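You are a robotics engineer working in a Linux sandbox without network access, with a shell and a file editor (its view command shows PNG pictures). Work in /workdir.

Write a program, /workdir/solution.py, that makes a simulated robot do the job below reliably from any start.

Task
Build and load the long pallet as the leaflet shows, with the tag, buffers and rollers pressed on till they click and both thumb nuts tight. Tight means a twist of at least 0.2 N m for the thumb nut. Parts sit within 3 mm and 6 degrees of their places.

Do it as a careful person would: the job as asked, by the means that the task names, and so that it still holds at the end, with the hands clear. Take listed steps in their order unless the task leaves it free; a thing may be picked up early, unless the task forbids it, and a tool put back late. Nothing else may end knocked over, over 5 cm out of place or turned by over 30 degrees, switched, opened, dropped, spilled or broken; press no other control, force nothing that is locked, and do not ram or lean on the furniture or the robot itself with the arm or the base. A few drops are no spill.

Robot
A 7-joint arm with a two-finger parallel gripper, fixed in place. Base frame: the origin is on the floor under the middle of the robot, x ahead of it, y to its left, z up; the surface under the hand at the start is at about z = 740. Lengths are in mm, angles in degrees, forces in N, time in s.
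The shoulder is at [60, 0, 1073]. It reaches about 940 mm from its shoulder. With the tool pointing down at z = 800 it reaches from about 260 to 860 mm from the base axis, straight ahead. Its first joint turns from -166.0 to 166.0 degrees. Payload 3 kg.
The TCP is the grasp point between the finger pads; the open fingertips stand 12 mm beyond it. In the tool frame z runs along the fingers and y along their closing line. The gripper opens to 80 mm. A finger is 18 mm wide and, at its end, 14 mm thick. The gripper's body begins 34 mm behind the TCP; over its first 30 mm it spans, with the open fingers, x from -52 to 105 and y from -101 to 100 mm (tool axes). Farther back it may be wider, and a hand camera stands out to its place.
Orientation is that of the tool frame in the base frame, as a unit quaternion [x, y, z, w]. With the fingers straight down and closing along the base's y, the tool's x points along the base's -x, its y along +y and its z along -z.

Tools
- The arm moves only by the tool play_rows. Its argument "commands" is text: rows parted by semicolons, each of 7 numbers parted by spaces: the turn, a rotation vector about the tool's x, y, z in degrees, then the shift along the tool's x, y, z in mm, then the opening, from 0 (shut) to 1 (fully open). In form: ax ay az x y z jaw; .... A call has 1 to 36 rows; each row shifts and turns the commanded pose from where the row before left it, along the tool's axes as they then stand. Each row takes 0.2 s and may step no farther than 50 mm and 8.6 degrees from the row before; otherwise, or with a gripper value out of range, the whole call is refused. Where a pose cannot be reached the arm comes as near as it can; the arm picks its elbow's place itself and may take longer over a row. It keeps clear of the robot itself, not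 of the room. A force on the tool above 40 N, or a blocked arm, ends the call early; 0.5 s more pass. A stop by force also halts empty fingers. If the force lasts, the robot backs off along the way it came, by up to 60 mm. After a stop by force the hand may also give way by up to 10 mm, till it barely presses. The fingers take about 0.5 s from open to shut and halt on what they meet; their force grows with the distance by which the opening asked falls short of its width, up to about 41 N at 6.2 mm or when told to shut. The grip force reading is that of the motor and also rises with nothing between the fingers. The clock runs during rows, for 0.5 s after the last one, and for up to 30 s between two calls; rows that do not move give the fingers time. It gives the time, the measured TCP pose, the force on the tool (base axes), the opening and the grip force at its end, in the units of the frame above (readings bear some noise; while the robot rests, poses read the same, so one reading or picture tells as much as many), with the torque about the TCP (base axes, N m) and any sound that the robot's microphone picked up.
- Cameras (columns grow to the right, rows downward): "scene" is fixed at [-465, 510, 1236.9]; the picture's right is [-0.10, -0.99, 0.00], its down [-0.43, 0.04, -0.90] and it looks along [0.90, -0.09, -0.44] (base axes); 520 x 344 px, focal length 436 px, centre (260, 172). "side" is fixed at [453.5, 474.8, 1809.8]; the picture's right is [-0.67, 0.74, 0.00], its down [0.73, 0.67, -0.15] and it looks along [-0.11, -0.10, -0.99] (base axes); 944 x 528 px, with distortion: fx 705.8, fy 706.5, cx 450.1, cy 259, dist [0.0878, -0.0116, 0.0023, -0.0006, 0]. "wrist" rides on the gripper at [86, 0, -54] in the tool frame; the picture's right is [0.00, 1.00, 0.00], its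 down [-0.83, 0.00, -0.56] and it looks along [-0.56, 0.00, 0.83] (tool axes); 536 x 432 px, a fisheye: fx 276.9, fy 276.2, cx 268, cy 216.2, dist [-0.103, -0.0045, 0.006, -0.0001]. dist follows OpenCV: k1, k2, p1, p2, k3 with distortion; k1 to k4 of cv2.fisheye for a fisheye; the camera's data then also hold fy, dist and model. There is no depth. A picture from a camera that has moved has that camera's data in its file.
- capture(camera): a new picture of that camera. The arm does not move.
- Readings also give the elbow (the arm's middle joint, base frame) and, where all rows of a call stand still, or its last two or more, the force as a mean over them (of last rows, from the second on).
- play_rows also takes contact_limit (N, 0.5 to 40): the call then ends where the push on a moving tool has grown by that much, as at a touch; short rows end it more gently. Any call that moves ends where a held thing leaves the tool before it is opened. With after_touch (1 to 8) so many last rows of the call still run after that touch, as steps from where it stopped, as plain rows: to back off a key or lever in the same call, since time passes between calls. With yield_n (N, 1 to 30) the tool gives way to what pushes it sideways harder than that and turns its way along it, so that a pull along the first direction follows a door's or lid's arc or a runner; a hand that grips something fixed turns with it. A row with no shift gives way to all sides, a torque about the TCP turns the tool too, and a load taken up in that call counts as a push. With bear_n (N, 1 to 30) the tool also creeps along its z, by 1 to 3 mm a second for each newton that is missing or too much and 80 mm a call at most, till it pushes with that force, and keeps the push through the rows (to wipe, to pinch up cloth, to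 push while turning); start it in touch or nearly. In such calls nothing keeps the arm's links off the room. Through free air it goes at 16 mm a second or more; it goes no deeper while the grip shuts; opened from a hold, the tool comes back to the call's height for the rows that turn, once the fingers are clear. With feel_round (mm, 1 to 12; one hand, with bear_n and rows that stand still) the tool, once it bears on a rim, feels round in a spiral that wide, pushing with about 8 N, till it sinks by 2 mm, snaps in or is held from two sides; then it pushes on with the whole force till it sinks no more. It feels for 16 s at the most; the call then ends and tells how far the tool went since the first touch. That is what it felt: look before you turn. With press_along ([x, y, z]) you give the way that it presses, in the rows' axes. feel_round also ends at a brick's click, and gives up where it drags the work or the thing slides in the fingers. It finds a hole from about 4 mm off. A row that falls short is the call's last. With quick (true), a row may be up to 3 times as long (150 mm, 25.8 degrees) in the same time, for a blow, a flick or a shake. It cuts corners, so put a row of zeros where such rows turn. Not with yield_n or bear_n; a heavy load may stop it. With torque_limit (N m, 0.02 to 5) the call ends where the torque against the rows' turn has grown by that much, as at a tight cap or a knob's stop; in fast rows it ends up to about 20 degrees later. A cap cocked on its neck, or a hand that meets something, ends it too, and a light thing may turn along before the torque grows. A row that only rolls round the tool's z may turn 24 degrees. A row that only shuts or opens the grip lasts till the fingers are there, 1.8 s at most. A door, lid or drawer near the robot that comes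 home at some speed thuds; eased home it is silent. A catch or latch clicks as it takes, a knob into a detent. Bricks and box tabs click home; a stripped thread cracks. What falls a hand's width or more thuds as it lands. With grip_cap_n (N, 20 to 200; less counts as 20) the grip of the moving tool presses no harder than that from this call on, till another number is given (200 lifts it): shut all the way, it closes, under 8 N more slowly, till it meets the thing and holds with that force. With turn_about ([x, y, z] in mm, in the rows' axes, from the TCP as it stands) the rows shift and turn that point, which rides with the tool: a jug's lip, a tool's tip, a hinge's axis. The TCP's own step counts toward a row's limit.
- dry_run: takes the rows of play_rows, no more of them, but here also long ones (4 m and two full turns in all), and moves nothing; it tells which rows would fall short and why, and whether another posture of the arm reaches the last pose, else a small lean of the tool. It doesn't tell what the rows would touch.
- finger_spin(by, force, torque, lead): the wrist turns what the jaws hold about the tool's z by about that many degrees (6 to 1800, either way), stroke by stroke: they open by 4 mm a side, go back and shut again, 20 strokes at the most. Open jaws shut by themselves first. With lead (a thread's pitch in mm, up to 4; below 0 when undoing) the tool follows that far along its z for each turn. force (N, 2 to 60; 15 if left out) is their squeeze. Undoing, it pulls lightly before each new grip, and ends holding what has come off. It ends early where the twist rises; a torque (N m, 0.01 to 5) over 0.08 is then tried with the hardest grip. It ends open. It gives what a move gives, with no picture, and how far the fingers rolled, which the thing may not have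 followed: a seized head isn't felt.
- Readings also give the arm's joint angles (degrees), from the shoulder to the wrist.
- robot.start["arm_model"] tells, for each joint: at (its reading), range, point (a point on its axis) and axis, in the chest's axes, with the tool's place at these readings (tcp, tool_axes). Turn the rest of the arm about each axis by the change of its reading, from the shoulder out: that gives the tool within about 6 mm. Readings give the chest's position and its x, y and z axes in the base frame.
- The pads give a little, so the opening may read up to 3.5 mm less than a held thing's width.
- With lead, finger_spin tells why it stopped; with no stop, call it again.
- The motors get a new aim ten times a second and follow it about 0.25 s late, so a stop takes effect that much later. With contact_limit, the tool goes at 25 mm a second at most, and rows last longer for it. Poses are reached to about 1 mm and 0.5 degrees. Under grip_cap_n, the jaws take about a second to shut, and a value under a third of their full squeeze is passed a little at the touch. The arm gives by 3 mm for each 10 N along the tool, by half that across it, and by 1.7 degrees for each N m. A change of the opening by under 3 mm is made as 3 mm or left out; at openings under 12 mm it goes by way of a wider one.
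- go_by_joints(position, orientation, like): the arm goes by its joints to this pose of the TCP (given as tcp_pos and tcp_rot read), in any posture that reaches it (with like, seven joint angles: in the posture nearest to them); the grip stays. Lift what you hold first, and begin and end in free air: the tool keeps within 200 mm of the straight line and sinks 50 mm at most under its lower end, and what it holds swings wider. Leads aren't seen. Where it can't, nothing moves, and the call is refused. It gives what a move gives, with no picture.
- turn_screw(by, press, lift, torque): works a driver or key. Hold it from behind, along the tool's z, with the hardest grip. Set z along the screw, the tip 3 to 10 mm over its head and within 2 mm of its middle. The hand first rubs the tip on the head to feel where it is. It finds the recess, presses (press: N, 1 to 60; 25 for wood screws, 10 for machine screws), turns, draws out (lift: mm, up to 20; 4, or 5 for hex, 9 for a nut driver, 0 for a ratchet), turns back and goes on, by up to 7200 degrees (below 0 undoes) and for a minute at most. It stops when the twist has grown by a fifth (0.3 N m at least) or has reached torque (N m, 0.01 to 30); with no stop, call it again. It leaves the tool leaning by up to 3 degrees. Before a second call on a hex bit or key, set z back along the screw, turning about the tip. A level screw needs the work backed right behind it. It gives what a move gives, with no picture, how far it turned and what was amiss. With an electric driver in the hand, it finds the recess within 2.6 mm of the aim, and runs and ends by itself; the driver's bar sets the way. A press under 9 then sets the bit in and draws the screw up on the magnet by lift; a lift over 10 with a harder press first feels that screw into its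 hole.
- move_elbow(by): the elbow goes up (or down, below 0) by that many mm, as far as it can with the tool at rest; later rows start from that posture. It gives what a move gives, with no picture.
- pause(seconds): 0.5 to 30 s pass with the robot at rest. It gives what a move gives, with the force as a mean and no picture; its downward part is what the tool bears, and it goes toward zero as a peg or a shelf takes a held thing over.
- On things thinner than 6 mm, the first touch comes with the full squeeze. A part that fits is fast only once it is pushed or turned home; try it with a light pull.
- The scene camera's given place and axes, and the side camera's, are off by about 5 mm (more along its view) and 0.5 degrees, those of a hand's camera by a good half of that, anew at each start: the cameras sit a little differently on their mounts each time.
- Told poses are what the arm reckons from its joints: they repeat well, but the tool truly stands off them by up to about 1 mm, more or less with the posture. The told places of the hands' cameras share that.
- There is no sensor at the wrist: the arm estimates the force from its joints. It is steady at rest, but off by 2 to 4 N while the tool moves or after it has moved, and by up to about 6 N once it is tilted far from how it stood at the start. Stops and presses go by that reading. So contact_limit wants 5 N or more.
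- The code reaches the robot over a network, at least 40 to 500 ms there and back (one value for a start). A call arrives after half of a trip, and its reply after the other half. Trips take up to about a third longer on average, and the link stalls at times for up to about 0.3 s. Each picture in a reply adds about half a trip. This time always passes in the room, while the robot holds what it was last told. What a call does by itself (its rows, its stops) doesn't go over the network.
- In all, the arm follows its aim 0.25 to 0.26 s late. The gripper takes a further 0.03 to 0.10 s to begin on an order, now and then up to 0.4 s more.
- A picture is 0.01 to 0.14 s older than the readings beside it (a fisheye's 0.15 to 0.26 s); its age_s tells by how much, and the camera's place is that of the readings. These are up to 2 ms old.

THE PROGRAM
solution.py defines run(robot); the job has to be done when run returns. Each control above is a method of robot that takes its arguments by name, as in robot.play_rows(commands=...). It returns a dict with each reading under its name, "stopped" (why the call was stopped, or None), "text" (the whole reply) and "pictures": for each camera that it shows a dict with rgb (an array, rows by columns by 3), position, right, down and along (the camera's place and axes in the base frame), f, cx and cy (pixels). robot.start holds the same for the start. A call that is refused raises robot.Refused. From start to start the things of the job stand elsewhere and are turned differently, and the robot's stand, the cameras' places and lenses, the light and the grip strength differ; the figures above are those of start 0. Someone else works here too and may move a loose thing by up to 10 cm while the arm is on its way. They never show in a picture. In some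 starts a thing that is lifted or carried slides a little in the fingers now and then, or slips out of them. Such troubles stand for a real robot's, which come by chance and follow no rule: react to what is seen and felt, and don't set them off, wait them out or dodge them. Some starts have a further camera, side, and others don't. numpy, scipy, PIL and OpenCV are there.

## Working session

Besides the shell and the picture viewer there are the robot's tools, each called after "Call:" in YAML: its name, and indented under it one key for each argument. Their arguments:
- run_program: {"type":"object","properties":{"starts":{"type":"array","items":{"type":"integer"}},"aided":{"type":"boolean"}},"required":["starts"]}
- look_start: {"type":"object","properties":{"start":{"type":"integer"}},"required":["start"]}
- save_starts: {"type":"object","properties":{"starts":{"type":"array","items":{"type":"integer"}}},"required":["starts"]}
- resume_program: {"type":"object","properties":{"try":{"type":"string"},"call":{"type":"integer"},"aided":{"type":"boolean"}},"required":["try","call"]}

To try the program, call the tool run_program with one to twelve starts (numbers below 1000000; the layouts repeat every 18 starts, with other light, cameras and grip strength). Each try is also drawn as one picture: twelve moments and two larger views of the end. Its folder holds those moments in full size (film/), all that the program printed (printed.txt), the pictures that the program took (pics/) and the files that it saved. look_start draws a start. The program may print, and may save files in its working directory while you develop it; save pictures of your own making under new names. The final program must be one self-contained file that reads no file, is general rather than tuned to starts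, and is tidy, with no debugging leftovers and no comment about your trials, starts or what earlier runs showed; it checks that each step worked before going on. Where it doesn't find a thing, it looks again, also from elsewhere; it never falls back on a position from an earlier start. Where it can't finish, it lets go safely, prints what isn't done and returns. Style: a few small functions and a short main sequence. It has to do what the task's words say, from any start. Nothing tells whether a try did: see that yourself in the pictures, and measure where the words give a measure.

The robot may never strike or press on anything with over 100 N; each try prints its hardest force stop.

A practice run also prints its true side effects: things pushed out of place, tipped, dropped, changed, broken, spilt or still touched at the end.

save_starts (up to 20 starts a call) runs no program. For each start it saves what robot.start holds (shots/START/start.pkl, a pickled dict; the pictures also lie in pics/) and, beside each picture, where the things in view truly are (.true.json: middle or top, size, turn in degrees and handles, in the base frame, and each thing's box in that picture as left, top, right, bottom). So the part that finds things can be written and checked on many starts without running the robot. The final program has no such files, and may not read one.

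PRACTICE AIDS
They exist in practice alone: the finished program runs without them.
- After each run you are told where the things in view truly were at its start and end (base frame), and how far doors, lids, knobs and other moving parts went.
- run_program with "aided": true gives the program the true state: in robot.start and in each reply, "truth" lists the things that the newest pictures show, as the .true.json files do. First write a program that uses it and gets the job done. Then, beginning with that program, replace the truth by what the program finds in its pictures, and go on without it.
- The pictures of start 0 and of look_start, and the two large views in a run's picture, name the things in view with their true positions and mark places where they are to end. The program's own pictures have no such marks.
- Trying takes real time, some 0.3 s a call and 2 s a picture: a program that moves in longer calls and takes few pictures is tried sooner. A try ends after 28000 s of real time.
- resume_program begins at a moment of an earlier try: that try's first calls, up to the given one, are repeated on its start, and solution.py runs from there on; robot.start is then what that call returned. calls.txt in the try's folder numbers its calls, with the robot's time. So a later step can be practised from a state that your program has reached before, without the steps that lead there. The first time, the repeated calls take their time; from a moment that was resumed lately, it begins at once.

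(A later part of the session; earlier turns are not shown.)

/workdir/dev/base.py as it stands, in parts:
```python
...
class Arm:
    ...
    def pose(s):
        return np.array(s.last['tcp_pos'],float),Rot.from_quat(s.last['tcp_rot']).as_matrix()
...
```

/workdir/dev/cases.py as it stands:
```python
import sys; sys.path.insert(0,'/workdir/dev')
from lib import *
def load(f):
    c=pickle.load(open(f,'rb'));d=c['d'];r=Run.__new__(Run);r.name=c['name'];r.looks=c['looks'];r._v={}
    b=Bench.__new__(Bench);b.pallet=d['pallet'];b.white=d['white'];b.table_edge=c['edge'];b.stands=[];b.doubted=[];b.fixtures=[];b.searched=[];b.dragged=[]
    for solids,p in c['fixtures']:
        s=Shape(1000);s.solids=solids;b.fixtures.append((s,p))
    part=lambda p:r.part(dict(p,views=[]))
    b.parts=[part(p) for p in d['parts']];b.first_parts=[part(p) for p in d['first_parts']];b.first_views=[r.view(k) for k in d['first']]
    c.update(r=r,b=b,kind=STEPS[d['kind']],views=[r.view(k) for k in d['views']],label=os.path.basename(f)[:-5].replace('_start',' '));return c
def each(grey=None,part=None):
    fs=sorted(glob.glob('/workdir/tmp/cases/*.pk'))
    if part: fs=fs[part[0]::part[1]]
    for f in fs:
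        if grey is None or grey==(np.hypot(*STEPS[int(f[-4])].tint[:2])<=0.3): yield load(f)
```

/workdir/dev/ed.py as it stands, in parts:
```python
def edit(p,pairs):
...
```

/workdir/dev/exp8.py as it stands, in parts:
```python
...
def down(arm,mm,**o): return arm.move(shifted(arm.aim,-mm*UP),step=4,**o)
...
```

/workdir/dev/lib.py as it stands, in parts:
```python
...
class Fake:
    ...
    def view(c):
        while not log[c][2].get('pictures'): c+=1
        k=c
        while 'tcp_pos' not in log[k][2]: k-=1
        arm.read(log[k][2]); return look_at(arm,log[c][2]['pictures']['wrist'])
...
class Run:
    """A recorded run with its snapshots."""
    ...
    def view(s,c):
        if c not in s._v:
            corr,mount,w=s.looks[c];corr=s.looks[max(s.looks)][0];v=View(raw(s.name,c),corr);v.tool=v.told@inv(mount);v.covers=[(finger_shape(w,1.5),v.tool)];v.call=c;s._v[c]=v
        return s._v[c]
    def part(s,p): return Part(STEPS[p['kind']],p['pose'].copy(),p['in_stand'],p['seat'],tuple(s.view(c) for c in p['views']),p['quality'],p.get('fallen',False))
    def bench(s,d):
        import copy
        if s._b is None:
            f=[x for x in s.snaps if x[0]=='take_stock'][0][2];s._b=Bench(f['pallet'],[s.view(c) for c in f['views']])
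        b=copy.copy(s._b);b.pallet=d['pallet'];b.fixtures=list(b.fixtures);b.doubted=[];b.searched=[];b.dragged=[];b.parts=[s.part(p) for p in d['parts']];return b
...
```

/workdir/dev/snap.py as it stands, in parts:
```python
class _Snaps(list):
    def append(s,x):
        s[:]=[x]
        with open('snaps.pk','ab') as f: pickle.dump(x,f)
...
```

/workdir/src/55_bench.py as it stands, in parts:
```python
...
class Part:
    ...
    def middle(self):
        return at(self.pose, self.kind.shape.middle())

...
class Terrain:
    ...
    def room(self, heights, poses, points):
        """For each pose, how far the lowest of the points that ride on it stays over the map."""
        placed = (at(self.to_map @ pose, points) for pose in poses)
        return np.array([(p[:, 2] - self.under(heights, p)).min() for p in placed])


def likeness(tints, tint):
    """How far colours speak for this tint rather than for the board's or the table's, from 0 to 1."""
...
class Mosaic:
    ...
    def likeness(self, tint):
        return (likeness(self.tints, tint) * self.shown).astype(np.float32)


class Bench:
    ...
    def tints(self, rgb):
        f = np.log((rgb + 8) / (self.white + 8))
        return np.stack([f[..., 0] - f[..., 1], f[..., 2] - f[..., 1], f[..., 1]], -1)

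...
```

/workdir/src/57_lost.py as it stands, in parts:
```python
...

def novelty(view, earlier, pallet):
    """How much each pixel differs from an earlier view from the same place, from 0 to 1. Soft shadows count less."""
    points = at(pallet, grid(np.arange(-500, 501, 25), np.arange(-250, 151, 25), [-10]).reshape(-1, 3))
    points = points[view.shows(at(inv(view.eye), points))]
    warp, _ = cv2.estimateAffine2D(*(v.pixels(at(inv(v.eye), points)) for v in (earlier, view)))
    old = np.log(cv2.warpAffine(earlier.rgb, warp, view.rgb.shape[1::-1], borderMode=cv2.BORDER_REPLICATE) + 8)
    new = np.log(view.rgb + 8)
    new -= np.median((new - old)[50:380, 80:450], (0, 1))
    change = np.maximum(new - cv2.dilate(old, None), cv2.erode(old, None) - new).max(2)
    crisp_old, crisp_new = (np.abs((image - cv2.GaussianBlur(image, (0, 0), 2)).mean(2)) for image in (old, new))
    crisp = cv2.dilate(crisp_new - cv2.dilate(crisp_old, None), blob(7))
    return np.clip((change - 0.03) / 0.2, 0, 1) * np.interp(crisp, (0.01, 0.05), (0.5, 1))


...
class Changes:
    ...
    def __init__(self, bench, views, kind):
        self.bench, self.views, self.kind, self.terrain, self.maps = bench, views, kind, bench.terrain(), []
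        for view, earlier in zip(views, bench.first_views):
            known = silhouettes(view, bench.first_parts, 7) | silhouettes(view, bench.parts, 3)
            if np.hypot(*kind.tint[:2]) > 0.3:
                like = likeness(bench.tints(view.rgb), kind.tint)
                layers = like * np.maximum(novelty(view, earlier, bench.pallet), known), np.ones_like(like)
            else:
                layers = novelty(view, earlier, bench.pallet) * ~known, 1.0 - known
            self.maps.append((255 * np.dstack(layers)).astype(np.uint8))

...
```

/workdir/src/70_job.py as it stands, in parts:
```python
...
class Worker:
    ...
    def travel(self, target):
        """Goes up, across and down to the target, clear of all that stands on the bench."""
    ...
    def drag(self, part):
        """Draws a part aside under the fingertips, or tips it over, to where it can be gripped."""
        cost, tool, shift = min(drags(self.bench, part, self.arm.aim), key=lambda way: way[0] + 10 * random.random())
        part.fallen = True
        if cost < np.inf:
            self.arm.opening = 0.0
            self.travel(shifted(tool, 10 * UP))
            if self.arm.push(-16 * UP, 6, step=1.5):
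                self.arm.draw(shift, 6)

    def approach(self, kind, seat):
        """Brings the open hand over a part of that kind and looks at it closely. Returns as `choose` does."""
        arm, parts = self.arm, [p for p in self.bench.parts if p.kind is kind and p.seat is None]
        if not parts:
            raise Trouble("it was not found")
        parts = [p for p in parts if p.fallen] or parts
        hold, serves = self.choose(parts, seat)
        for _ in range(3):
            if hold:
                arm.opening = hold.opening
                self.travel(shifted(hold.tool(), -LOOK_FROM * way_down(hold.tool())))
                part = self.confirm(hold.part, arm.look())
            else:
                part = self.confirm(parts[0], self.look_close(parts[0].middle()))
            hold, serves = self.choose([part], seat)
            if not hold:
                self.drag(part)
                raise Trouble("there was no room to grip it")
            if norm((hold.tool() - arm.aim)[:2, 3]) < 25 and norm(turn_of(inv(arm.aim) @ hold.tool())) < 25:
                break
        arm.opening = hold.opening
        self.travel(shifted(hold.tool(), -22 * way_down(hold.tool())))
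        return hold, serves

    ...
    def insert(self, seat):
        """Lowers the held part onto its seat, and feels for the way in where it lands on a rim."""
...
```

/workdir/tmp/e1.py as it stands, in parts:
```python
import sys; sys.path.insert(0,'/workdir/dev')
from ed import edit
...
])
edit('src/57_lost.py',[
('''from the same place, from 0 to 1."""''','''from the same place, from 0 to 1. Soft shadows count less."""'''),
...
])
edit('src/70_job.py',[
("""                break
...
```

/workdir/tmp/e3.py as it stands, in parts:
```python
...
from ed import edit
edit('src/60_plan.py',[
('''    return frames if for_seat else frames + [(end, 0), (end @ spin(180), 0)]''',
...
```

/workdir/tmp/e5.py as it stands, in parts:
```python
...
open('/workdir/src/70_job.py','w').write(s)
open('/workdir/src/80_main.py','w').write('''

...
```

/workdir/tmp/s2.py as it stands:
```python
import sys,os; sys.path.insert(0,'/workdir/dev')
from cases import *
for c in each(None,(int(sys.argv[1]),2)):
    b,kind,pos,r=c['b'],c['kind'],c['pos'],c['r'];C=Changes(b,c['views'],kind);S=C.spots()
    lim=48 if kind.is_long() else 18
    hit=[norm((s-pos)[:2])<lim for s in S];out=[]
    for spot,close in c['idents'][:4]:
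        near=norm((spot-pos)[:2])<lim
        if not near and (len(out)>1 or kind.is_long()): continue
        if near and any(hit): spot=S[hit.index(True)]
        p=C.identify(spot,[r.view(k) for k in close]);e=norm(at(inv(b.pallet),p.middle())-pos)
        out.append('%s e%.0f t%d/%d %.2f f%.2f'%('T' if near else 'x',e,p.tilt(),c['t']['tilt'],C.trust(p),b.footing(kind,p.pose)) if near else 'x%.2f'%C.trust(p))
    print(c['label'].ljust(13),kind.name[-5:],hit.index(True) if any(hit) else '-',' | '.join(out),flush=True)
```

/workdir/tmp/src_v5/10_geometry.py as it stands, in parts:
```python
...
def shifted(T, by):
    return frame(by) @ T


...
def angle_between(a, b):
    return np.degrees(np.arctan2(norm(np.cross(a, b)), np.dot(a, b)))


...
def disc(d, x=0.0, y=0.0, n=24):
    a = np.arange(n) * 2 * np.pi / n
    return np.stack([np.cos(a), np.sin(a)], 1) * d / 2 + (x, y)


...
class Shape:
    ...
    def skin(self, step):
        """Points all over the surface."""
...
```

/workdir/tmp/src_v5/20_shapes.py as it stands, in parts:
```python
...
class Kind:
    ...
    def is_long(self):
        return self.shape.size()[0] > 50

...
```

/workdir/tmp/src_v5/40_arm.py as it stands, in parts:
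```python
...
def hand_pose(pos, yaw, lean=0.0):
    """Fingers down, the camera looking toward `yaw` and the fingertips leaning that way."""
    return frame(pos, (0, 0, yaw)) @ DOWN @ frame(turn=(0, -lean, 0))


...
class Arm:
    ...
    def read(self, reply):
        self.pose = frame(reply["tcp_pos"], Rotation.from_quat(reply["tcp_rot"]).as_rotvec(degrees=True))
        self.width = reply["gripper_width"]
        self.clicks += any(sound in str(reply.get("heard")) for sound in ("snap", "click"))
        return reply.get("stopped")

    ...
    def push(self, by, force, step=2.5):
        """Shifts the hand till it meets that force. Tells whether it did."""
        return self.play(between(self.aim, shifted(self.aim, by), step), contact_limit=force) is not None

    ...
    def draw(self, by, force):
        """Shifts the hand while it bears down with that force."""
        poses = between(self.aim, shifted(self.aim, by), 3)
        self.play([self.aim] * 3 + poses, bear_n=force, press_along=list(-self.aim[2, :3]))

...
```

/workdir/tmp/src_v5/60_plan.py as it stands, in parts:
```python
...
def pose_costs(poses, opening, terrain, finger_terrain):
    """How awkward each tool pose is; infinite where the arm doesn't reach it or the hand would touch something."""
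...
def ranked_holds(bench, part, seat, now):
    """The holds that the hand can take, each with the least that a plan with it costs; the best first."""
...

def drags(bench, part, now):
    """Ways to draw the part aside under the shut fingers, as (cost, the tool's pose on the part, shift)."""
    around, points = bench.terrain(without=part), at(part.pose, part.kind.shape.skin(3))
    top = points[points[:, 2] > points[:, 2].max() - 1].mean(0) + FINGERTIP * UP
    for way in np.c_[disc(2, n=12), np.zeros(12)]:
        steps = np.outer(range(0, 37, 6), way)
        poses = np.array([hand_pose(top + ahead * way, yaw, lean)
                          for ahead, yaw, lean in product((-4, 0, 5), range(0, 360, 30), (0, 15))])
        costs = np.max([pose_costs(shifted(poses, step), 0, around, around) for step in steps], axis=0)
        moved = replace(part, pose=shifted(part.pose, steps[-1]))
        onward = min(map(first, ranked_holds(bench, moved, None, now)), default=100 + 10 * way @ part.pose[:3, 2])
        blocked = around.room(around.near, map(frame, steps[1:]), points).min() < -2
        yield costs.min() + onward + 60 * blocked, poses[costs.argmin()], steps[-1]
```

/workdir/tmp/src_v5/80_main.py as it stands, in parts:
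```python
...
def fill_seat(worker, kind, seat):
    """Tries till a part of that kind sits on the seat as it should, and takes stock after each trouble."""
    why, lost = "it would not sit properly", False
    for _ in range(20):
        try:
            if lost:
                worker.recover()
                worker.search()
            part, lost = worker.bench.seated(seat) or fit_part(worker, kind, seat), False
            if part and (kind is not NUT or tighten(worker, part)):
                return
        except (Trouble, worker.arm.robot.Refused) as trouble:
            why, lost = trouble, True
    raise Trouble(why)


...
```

```bash
cd /workdir; cat > tmp/e2.py <<'E'
import sys; sys.path.insert(0,'/workdir/dev')
from ed import edit
s=open('src/60_plan.py').read()
s=s[:s.index('def drags(')]+'''def touches(part, points, way):
    """Where the shut fingertips may go to move the part that way: on its top, or behind it.

    Gives what that costs, the place and the height over it from which they come down.
    """
    top = points[points[:, 2] > points[:, 2].max() - 1].mean(0)
    lane = points[np.abs((points - part.middle()) @ np.cross(way, UP)) < 14]
    behind = part.middle() + (((lane - part.middle()) @ way).min() - 16) * way
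    behind[2] = max(lane[:, 2].max() - 8, lane[:, 2].min() + 2)
    return [(15, top + ahead * way, 10) for ahead in (-4, 0, 5)] + [(0, behind, 16)]


def drags(bench, part, now):
    """Ways to move the part aside with the shut fingers, as (cost, the tool's pose to come down from, shift)."""
    terrain, around, points = bench.terrain(), bench.terrain(without=part), at(part.pose, part.kind.shape.skin(3))
    for way in np.c_[disc(2, n=12), np.zeros(12)]:
        steps = np.outer(range(0, 37, 6), way)
        moved = replace(part, pose=shifted(part.pose, steps[-1]))
        onward = min(map(first, ranked_holds(bench, moved, None, now)), default=100 + 25 * way @ part.pose[:3, 2])
        blocked = around.room(around.near, map(frame, steps[1:]), points).min() < -2
        tried = sum(norm(start - part.middle()) < 12 and angle_between(shift, way) < 20 for start, shift in bench.dragged)
        for cost, place, height in touches(part, points, way):
            poses = np.array([hand_pose(place + FINGERTIP * UP, yaw, lean) for yaw in range(0, 360, 30) for lean in (0, 15)])
            costs = np.max([pose_costs(shifted(poses, step), 0, terrain, around) for step in steps], axis=0)
            yield (cost + costs.min() + onward + 60 * blocked + 45 * tried, shifted(poses[costs.argmin()], height * UP),
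                   steps[-1])
'''
open('src/60_plan.py','w').write(s)
edit('src/70_job.py',[
(('''        """Draws a part aside under''','''    def approach'''),'''        """Draws a part aside under the fingertips, pushes it or tips it over, to where it can be gripped."""
        cost, tool, shift = min(drags(self.bench, part, self.arm.aim), key=lambda way: way[0] + 10 * random.random())
        part.fallen = True
        self.bench.dragged.append((part.middle(), shift))
        if cost < np.inf:
            self.arm.opening = 0.0
            self.travel(tool)
            if self.arm.push(-16 * UP, 6, step=1.5):
                self.arm.draw(shift, 6)
            else:
                self.arm.push(1.1 * shift, 10)

'''),
])
edit('src/80_main.py',[("for _ in range(20):","for _ in range(30):")])
E
cat dev/ed.py; cat dev/tdrag.py
```

```text
def edit(p,pairs):
    p='/workdir/'+p;s=open(p).read()
    for a,b in pairs:
        if isinstance(a,tuple):
            i=s.index(a[0]);j=s.index(a[1],i) if a[1] else len(s);s=s[:i]+b+s[j:]
        else:
            assert a in s,a;s=s.replace(a,b)
    open(p,'w').write(s)

def _truth(w,kind,near):
    log=w.arm.robot
    r=log.pause(seconds=.5);T=[t for t in r['truth'] if kind.name.split()[-1] in t['name']]
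    t=min(T,key=lambda t:norm(near-t['centre']),default=None)
    return t and (t['centre'],t['tilt'],t['yaw'])
def _drag(w,kind):
    p=min([p for p in w.bench.parts if p.kind is kind],key=lambda p:norm(p.middle()-SHOULDER))
    p=w.confirm(p,w.look_close(p.middle()));a=_truth(w,kind,p.middle())
    w.drag(p);w.rise();w.look_close(p.middle());b=_truth(w,kind,p.middle());note('DRAGGED',kind.name,a,b)
    p.pose=shifted(p.pose,(np.array(b[0])-a[0]));return p
def _lay(w,kind):
    hold,_=w.approach(kind,kind.seats[0]);w.pick(hold);w.travel(shifted(w.arm.aim,30*UP))
    yaw=bearing(w.bench.pallet[:3,3]-SHOULDER)+YAW_MIDDLE
    P=hand_pose(at(w.bench.pallet,(random.uniform(-20,20),0,45)),yaw,40);w.travel(P);w.arm.grip(50);w.hold=None;w.rise();w.search()
_main=run
def _test(robot):
    L=layout_of(robot)
    if L not in (1,2,3): return _main(robot)
    w=Worker(robot);w.start()
    def attempt(f,*a):
        try: f(w,*a)
        except Trouble as e: note('GAVE UP',e);w.recover()
    if L==1:
        for kind in (TAG,BUFFER,ROLLER,NUT,BLUE,BLOCK): attempt(_drag,kind)
    for kind in {1:(),2:(FLAG,DOWEL),3:(DOWEL,FLAG)}[L]:
        attempt(_lay,kind)
        if L==3: 
            attempt(lambda w:(lambda p:note('DRAGGED?',_truth(w,kind,p.middle()),w.drag(p),w.rise(),w.look_close(p.middle()) and 0,_truth(w,kind,p.middle())))([p for p in w.bench.parts if p.kind is kind and p.fallen][0]));w.search()
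        attempt(fill_seat,kind,kind.seats[0])
    w.leave()
run=recorded(_test)
```

```bash
cd /workdir; sort tmp/o0.txt tmp/o1.txt; pgrep -f s2.py
```

```text
018 57_0042   tag 0 T e1 t44/43 0.62 f0.97
018 57_0199   uffer 0 T e0 t0/0 0.80 f1.00
018 57_0266   uffer 0 T e0 t0/180 0.75 f1.00
018 57_0527   oller 1 x0.03
018 57_0905   oller 2 x0.05 | x0.64
018 57_1080   flag 1 x0.06
018 57_1441   dowel - x0.08
018 57_2703   b nut 0 T e20 t58/0 0.22 f1.00 | x0.10
018 57_2797   b nut 0 T e1 t45/47 0.64 f1.00 | x0.17
018 57_2868   b nut 1 T e1 t46/47 0.67 f1.00 | x0.22
018 57_3207   b nut 1 x0.18 | T e1 t0/0 0.66 f1.00
018 57_3270   b nut 1 x0.18 | T e1 t23/24 0.66 f1.00
018 57_3323   strip 0 T e1 t0/0 0.76 f1.00
018 57_3410   strip 0 T e1 t179/180 0.80 f1.00
018 66_0046   tag 0 T e1 t1/0 0.57 f1.00
018 66_0112   uffer 0 T e1 t89/90 0.68 f1.00
018 66_0266   oller 0 T e2 t0/0 0.69 f1.00
018 66_0332   flag 0 x0.01 | T e1 t0/0 0.57 f1.00
018 66_0464   block 0 T e1 t0/0 0.52 f1.00
018 66_0631   strip 0 T e1 t0/0 0.71 f1.00
018 66_0920   strip 0 T e2 t0/0 0.73 f1.00
018 71_0043   tag 0 T e2 t2/0 0.63 f1.00
018 71_0226   flag 0 T e2 t119/119 0.48 f1.00
018 71_0307   dowel 0 x0.03 | T e3 t0/0 0.45 f1.00
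018 71_0424   block 0 T e2 t0/1 0.51 f1.00
019 72_0385   b nut 0 T e2 t179/180 0.63 f1.00 | x0.00
019 74_0047   flag 0 T e3 t90/90 0.63 f1.00
019 74_0157   dowel 0 T e1 t89/90 0.59 f1.00
019 75_0047   dowel 0 T e1 t89/90 0.62 f1.00
019 75_0091   dowel 0 T e1 t89/90 0.54 f1.00
019 75_0190   flag 0 T e0 t89/90 0.61 f1.00
019 75_0232   flag 0 T e1 t90/90 0.69 f1.00
019 76_0300   block - T e1 t0/0 0.60 f1.00
019 76_0366   b nut 0 T e1 t54/54 0.73 f1.00
019 76_0475   b nut 0 T e2 t50/50 0.61 f1.00
019 76_0561   strip 0 T e1 t7/8 0.63 f1.00
019 82_0072   uffer 0 T e2 t0/0 0.65 f1.00
019 86_0270   b nut 0 T e1 t0/0 0.76 f1.00
019 86_0270   block - 
019 86_0443   b nut 0 T e1 t0/0 0.71 f1.00
020 100_0194  oller 0 T e1 t0/0 0.76 f1.00
020 100_0260  flag 2 x0.31 | x0.05 | T e1 t0/0 0.67 f1.00
020 100_0366  dowel - x0.12 | x0.26
020 100_0421  dowel 0 T e1 t89/90 0.59 f1.00
020 100_0480  dowel 0 T e0 t89/90 0.55 f1.00
020 100_0538  dowel 0 T e0 t89/90 0.53 f1.00 | x0.10
020 100_0674  block 0 T e20 t23/24 0.30 f1.00 | T e12 t153/24 0.16 f1.00
020 100_0746  block 0 T e1 t90/90 0.65 f1.00
020 100_0846  block 0 T e1 t90/90 0.60 f1.00
020 100_0886  block 0 T e1 t90/90 0.59 f1.00
020 100_1335  strip 0 T e2 t0/0 0.65 f1.00
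020 90_0123   oller 0 T e1 t0/0 0.70 f1.00
020 90_0204   oller 0 T e1 t0/180 0.76 f1.00
020 90_0360   block 0 T e1 t0/0 0.58 f1.00
020 90_0418   b nut 0 T e1 t0/0 0.77 f1.00
020 90_0558   strip 0 T e1 t2/3 0.78 f1.00
020 91_0045   tag 0 T e1 t90/90 0.58 f1.00
020 91_0143   uffer 0 T e1 t0/0 0.75 f1.00
020 91_0267   oller 0 T e1 t0/0 0.65 f1.00
020 91_0364   flag 0 T e1 t88/90 0.73 f1.00
020 91_0406   flag 0 T e1 t89/90 0.74 f0.99
020 91_0446   flag 0 T e2 t88/90 0.74 f1.00
020 91_0492   flag 0 T e1 t88/90 0.70 f0.99
020 91_0612   flag 0 T e1 t89/90 0.73 f0.99
020 91_0803   dowel 0 T e1 t89/90 0.56 f1.00
020 91_0943   block - T e1 t9/10 0.59 f1.00
020 91_1008   block - T e1 t12/12 0.61 f1.00
020 91_1132   strip 0 T e1 t7/8 0.74 f1.00
020 92_0045   tag 0 T e1 t89/89 0.62 f1.00
020 92_0408   b nut 0 T e1 t0/0 0.75 f1.00
020 92_0470   strip 0 T e1 t0/0 0.73 f1.00
020 93_0230   oller - x0.22 | x0.20
020 93_0483   dowel 0 T e1 t0/0 0.59 f1.00
020 93_0571   block - 
020 93_0674   b nut 0 T e1 t179/180 0.68 f1.00
020 93_0717   b nut 0 T e1 t179/180 0.68 f1.00
020 93_0825   strip 0 T e0 t16/17 0.76 f1.00
020 94_0045   tag 0 T e1 t89/90 0.62 f1.00
020 94_0172   oller 0 T e2 t89/90 0.74 f1.00
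020 94_0331   flag 0 T e1 t1/0 0.50 f1.00 | x0.25
020 94_0783   strip 0 T e1 t3/3 0.78 f1.00
020 95_0071   uffer 0 T e1 t1/0 0.74 f1.00
020 95_0149   uffer 0 T e1 t1/0 0.68 f1.00
020 95_0339   dowel 2 x0.23 | x0.03
020 96_0072   uffer 0 T e1 t0/0 0.63 f1.00
15371
15372
```

```bash
cd /workdir; sleep 240; sort tmp/o0.txt tmp/o1.txt | tail -28; pgrep -f s2.py
```

```text
020 93_0230   oller - x0.22 | x0.20
020 93_0483   dowel 0 T e1 t0/0 0.59 f1.00
020 93_0571   block - 
020 93_0674   b nut 0 T e1 t179/180 0.68 f1.00
020 93_0717   b nut 0 T e1 t179/180 0.68 f1.00
020 93_0825   strip 0 T e0 t16/17 0.76 f1.00
020 94_0045   tag 0 T e1 t89/90 0.62 f1.00
020 94_0172   oller 0 T e2 t89/90 0.74 f1.00
020 94_0331   flag 0 T e1 t1/0 0.50 f1.00 | x0.25
020 94_0783   strip 0 T e1 t3/3 0.78 f1.00
020 95_0071   uffer 0 T e1 t1/0 0.74 f1.00
020 95_0149   uffer 0 T e1 t1/0 0.68 f1.00
020 95_0339   dowel 2 x0.23 | x0.03
020 96_0072   uffer 0 T e1 t0/0 0.63 f1.00
020 96_0233   flag 0 T e1 t18/21 0.52 f1.00 | x0.01
020 96_0291   flag 0 T e1 t89/90 0.67 f1.00
020 96_0525   strip 0 T e1 t126/128 0.56 f1.00
020 96_0565   strip 0 T e0 t147/147 0.72 f1.00
020 96_0725   strip 0 T e1 t148/148 0.75 f1.00
020 96_0767   strip 0 T e1 t89/90 0.56 f1.00
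020 96_0807   strip 0 T e1 t77/77 0.57 f1.00
020 96_0889   strip 0 T e1 t25/25 0.64 f1.00
020 96_0933   strip 0 T e1 t22/23 0.65 f1.00
020 96_0999   strip 0 T e1 t0/0 0.62 f1.00
020 97_0042   tag 0 T e1 t1/0 0.64 f1.00
020 97_0128   uffer 0 T e2 t0/0 0.77 f1.00
020 97_0314   dowel 0 T e2 t88/90 0.67 f1.00
020 97_0412   block 0 T e2 t14/14 0.65 f1.00
15371
15372
```

```bash
cd /workdir; pkill -f s2.py; python3 tmp/e2.py; cat > tmp/e3.py <<'E'
import sys; sys.path.insert(0,'/workdir/dev')
from ed import edit
edit('src/57_lost.py',[
('''def novelty(view, earlier, pallet):
    """How much each pixel differs from an earlier view from the same place, from 0 to 1. Soft shadows count less."""''',
'''def novelty(view, earlier, pallet, soft):
    """How much each pixel differs from an earlier view from the same place: up to 1, or to `soft` in smooth areas."""'''),
("(0.01, 0.05), (0.5, 1))","(0.01, 0.05), (soft, 1))"),
("""            if np.hypot(*kind.tint[:2]) > 0.3:
                like = likeness(bench.tints(view.rgb), kind.tint)
                layers = like * np.maximum(novelty(view, earlier, bench.pallet), known), np.ones_like(like)
            else:
                layers = novelty(view, earlier, bench.pallet) * ~known, 1.0 - known
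""","""            if np.hypot(*kind.tint[:2]) > 0.3:
                like = likeness(bench.tints(view.rgb), kind.tint)
                layers = like * np.maximum(novelty(view, earlier, bench.pallet, 1), known), np.ones_like(like)
            else:
                layers = novelty(view, earlier, bench.pallet, 1 if kind.is_long() else 0.5) * ~known, 1.0 - known
"""),
])
E
python3 tmp/e3.py; ./build.sh; python3 dev/lint.py; awk 'length>120{print FILENAME": "FNR}' src/*.py
cat > tmp/d1.py <<'E'
import sys,os; sys.path.insert(0,'/workdir/dev')
from lib import *
for run,calls in (('020_start97',(685,)),('020_start100',(780,)),('020_start96',(559,599,801)),('020_start91',(398,))):
    r=Run(run)
    for n,c,d in r.snaps:
        if n=='choose' and c in calls and (run,c) not in globals().setdefault('S',set()):
            S.add((run,c));b=r.bench(d);p=b.parts[d['idx'][0]];t=time.time()
            W=sorted(drags(b,p,d['now']),key=first)
            print(run,c,p.kind.name,at(inv(b.pallet),p.middle()).round(),'z',(inv(b.pallet)@p.pose)[:3,2].round(1),'%.0fs'%(time.time()-t))
            seen=set()
            for cost,tool,shift in W:
                k=tuple((b.pallet[:3,:3].T@shift).round()[:2])
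                if k not in seen and len(seen)<7: seen.add(k);print('   %.0f'%cost,at(inv(b.pallet),tool[:3,3]).round(),k)
E
python3 tmp/d1.py
```

```text
undefined set()
unused {'run'}
attrs? set()
long [1414, 1416]
src/60_plan.py: 221
src/60_plan.py: 223
020_start97 685 thumb nut [104. -28.   9.] z [-0. -0. -1.] 5s
   159 [109. -29.  38.] (np.float64(35.0), np.float64(-9.0))
   175 [103. -23.  38.] (np.float64(-10.0), np.float64(35.0))
   175 [104. -28.  38.] (np.float64(-26.0), np.float64(25.0))
   175 [103. -33.  38.] (np.float64(-9.0), np.float64(-35.0))
   175 [101. -31.  38.] (np.float64(-25.0), np.float64(-26.0))
   176 [108. -29.  38.] (np.float64(-35.0), np.float64(9.0))
   inf [102. -31.  38.] (np.float64(25.0), np.float64(26.0))
020_start100 780 nest block [-150.  -75.    2.] z [-0.7 -0.7 -0. ] 1s
   99 [ -85. -139.   41.] (np.float64(-26.0), np.float64(25.0))
   101 [-214.  -10.   41.] (np.float64(26.0), np.float64(-25.0))
   112 [-92. -90.  41.] (np.float64(-35.0), np.float64(9.0))
   113 [-163.  -24.   41.] (np.float64(9.0), np.float64(-35.0))
   135 [-167.  -92.   41.] (np.float64(25.0), np.float64(26.0))
   138 [-158. -106.   41.] (np.float64(9.0), np.float64(35.0))
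   139 [-183.  -84.   41.] (np.float64(35.0), np.float64(9.0))
020_start96 559 blue strip [-71.  22.  30.] z [ 0.2  0.8 -0.6] 2s
   140 [-62.  55.  69.] (np.float64(-9.0), np.float64(-35.0))
   142 [-80.  58.  68.] (np.float64(9.0), np.float64(-35.0))
   143 [-38.  55.  70.] (np.float64(-25.0), np.float64(-25.0))
   149 [-111.   62.   69.] (np.float64(25.0), np.float64(-25.0))
   151 [-12.  38.  73.] (np.float64(-35.0), np.float64(-9.0))
   159 [-131.   38.   73.] (np.float64(35.0), np.float64(-9.0))
   161 [-10.   6.  73.] (np.float64(-35.0), np.float64(9.0))
020_start96 599 blue strip [-68.  13.  24.] z [ 0.1  0.5 -0.8] 2s
   147 [-59.  45.  58.] (np.float64(-9.0), np.float64(-35.0))
   148 [-79.  55.  58.] (np.float64(9.0), np.float64(-35.0))
   149 [-37.  44.  58.] (np.float64(-25.0), np.float64(-25.0))
   153 [-112.   57.   58.] (np.float64(25.0), np.float64(-25.0))
   154 [-8. 29. 58.] (np.float64(-35.0), np.float64(-9.0))
   160 [-126.   29.   58.] (np.float64(35.0), np.float64(-9.0))
   160 [-10.  -2.  58.] (np.float64(-35.0), np.float64(9.0))
020_start96 801 blue strip [-56.  -0.  21.] z [0. 1. 0.] 1s
   136 [-49.  27.  59.] (np.float64(-9.0), np.float64(-35.0))
   136 [-63.  27.  59.] (np.float64(9.0), np.float64(-35.0))
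   142 [-27.  29.  61.] (np.float64(-25.0), np.float64(-25.0))
   143 [-85.  29.  61.] (np.float64(25.0), np.float64(-25.0))
   153 [ 4. 16. 63.] (np.float64(-35.0), np.float64(-9.0))
   154 [-116.   16.   63.] (np.float64(35.0), np.float64(-9.0))
   166 [  4. -16.  63.] (np.float64(-35.0), np.float64(9.0))
020_start91 398 flag [-24. -91. -16.] z [0.9 0.5 0. ] 2s
   7 [ 10. -82.  11.] (np.float64(-35.0), np.float64(-9.0))
   12 [-60. -82.  11.] (np.float64(35.0), np.float64(-9.0))
   19 [-20. -87.   9.] (np.float64(-26.0), np.float64(-25.0))
   27 [-22. -86.   9.] (np.float64(-9.0), np.float64(-35.0))
   109 [-24. -86.   9.] (np.float64(9.0), np.float64(-35.0))
   122 [-26. -87.   9.] (np.float64(25.0), np.float64(-26.0))
   142 [   7. -100.   11.] (np.float64(-35.0), np.float64(9.0))
```

```bash
cd /workdir; cat > tmp/e4.py <<'E'
import sys; sys.path.insert(0,'/workdir/dev')
from ed import edit
edit('src/60_plan.py',[
(("        tried = sum(norm(start",None),'''        tried = sum(norm(at_time - part.middle()) < 12 and np.allclose(then, steps[-1]) for at_time, then in bench.dragged)
'''.replace('at_time','spot').replace('then','shift')+'''        for cost, place, height in touches(part, points, way):
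            poses = np.array([hand_pose(place + FINGERTIP * UP, *a) for a in product(range(0, 360, 30), (0, 15))])
            costs = np.max([pose_costs(shifted(poses, step), 0, terrain, around) for step in steps], axis=0)
            cost += costs.min() + onward + 60 * blocked + 45 * tried
            yield cost, shifted(poses[costs.argmin()], height * UP), steps[-1]
'''),
])
E
python3 tmp/e4.py; ./build.sh; python3 dev/lint.py; tail -18 src/60_plan.py
```

```text
undefined set()
unused {'run'}
attrs? set()
long []
    behind[2] = max(lane[:, 2].max() - 8, lane[:, 2].min() + 2)
    return [(15, top + ahead * way, 10) for ahead in (-4, 0, 5)] + [(0, behind, 16)]


def drags(bench, part, now):
    """Ways to move the part aside with the shut fingers, as (cost, the tool's pose to come down from, shift)."""
    terrain, around, points = bench.terrain(), bench.terrain(without=part), at(part.pose, part.kind.shape.skin(3))
    for way in np.c_[disc(2, n=12), np.zeros(12)]:
        steps = np.outer(range(0, 37, 6), way)
        moved = replace(part, pose=shifted(part.pose, steps[-1]))
        onward = min(map(first, ranked_holds(bench, moved, None, now)), default=100 + 25 * way @ part.pose[:3, 2])
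        blocked = around.room(around.near, map(frame, steps[1:]), points).min() < -2
        tried = sum(norm(spot - part.middle()) < 12 and np.allclose(shift, steps[-1]) for spot, shift in bench.dragged)
        for cost, place, height in touches(part, points, way):
            poses = np.array([hand_pose(place + FINGERTIP * UP, *a) for a in product(range(0, 360, 30), (0, 15))])
            costs = np.max([pose_costs(shifted(poses, step), 0, terrain, around) for step in steps], axis=0)
            cost += costs.min() + onward + 60 * blocked + 45 * tried
            yield cost, shifted(poses[costs.argmin()], height * UP), steps[-1]
```

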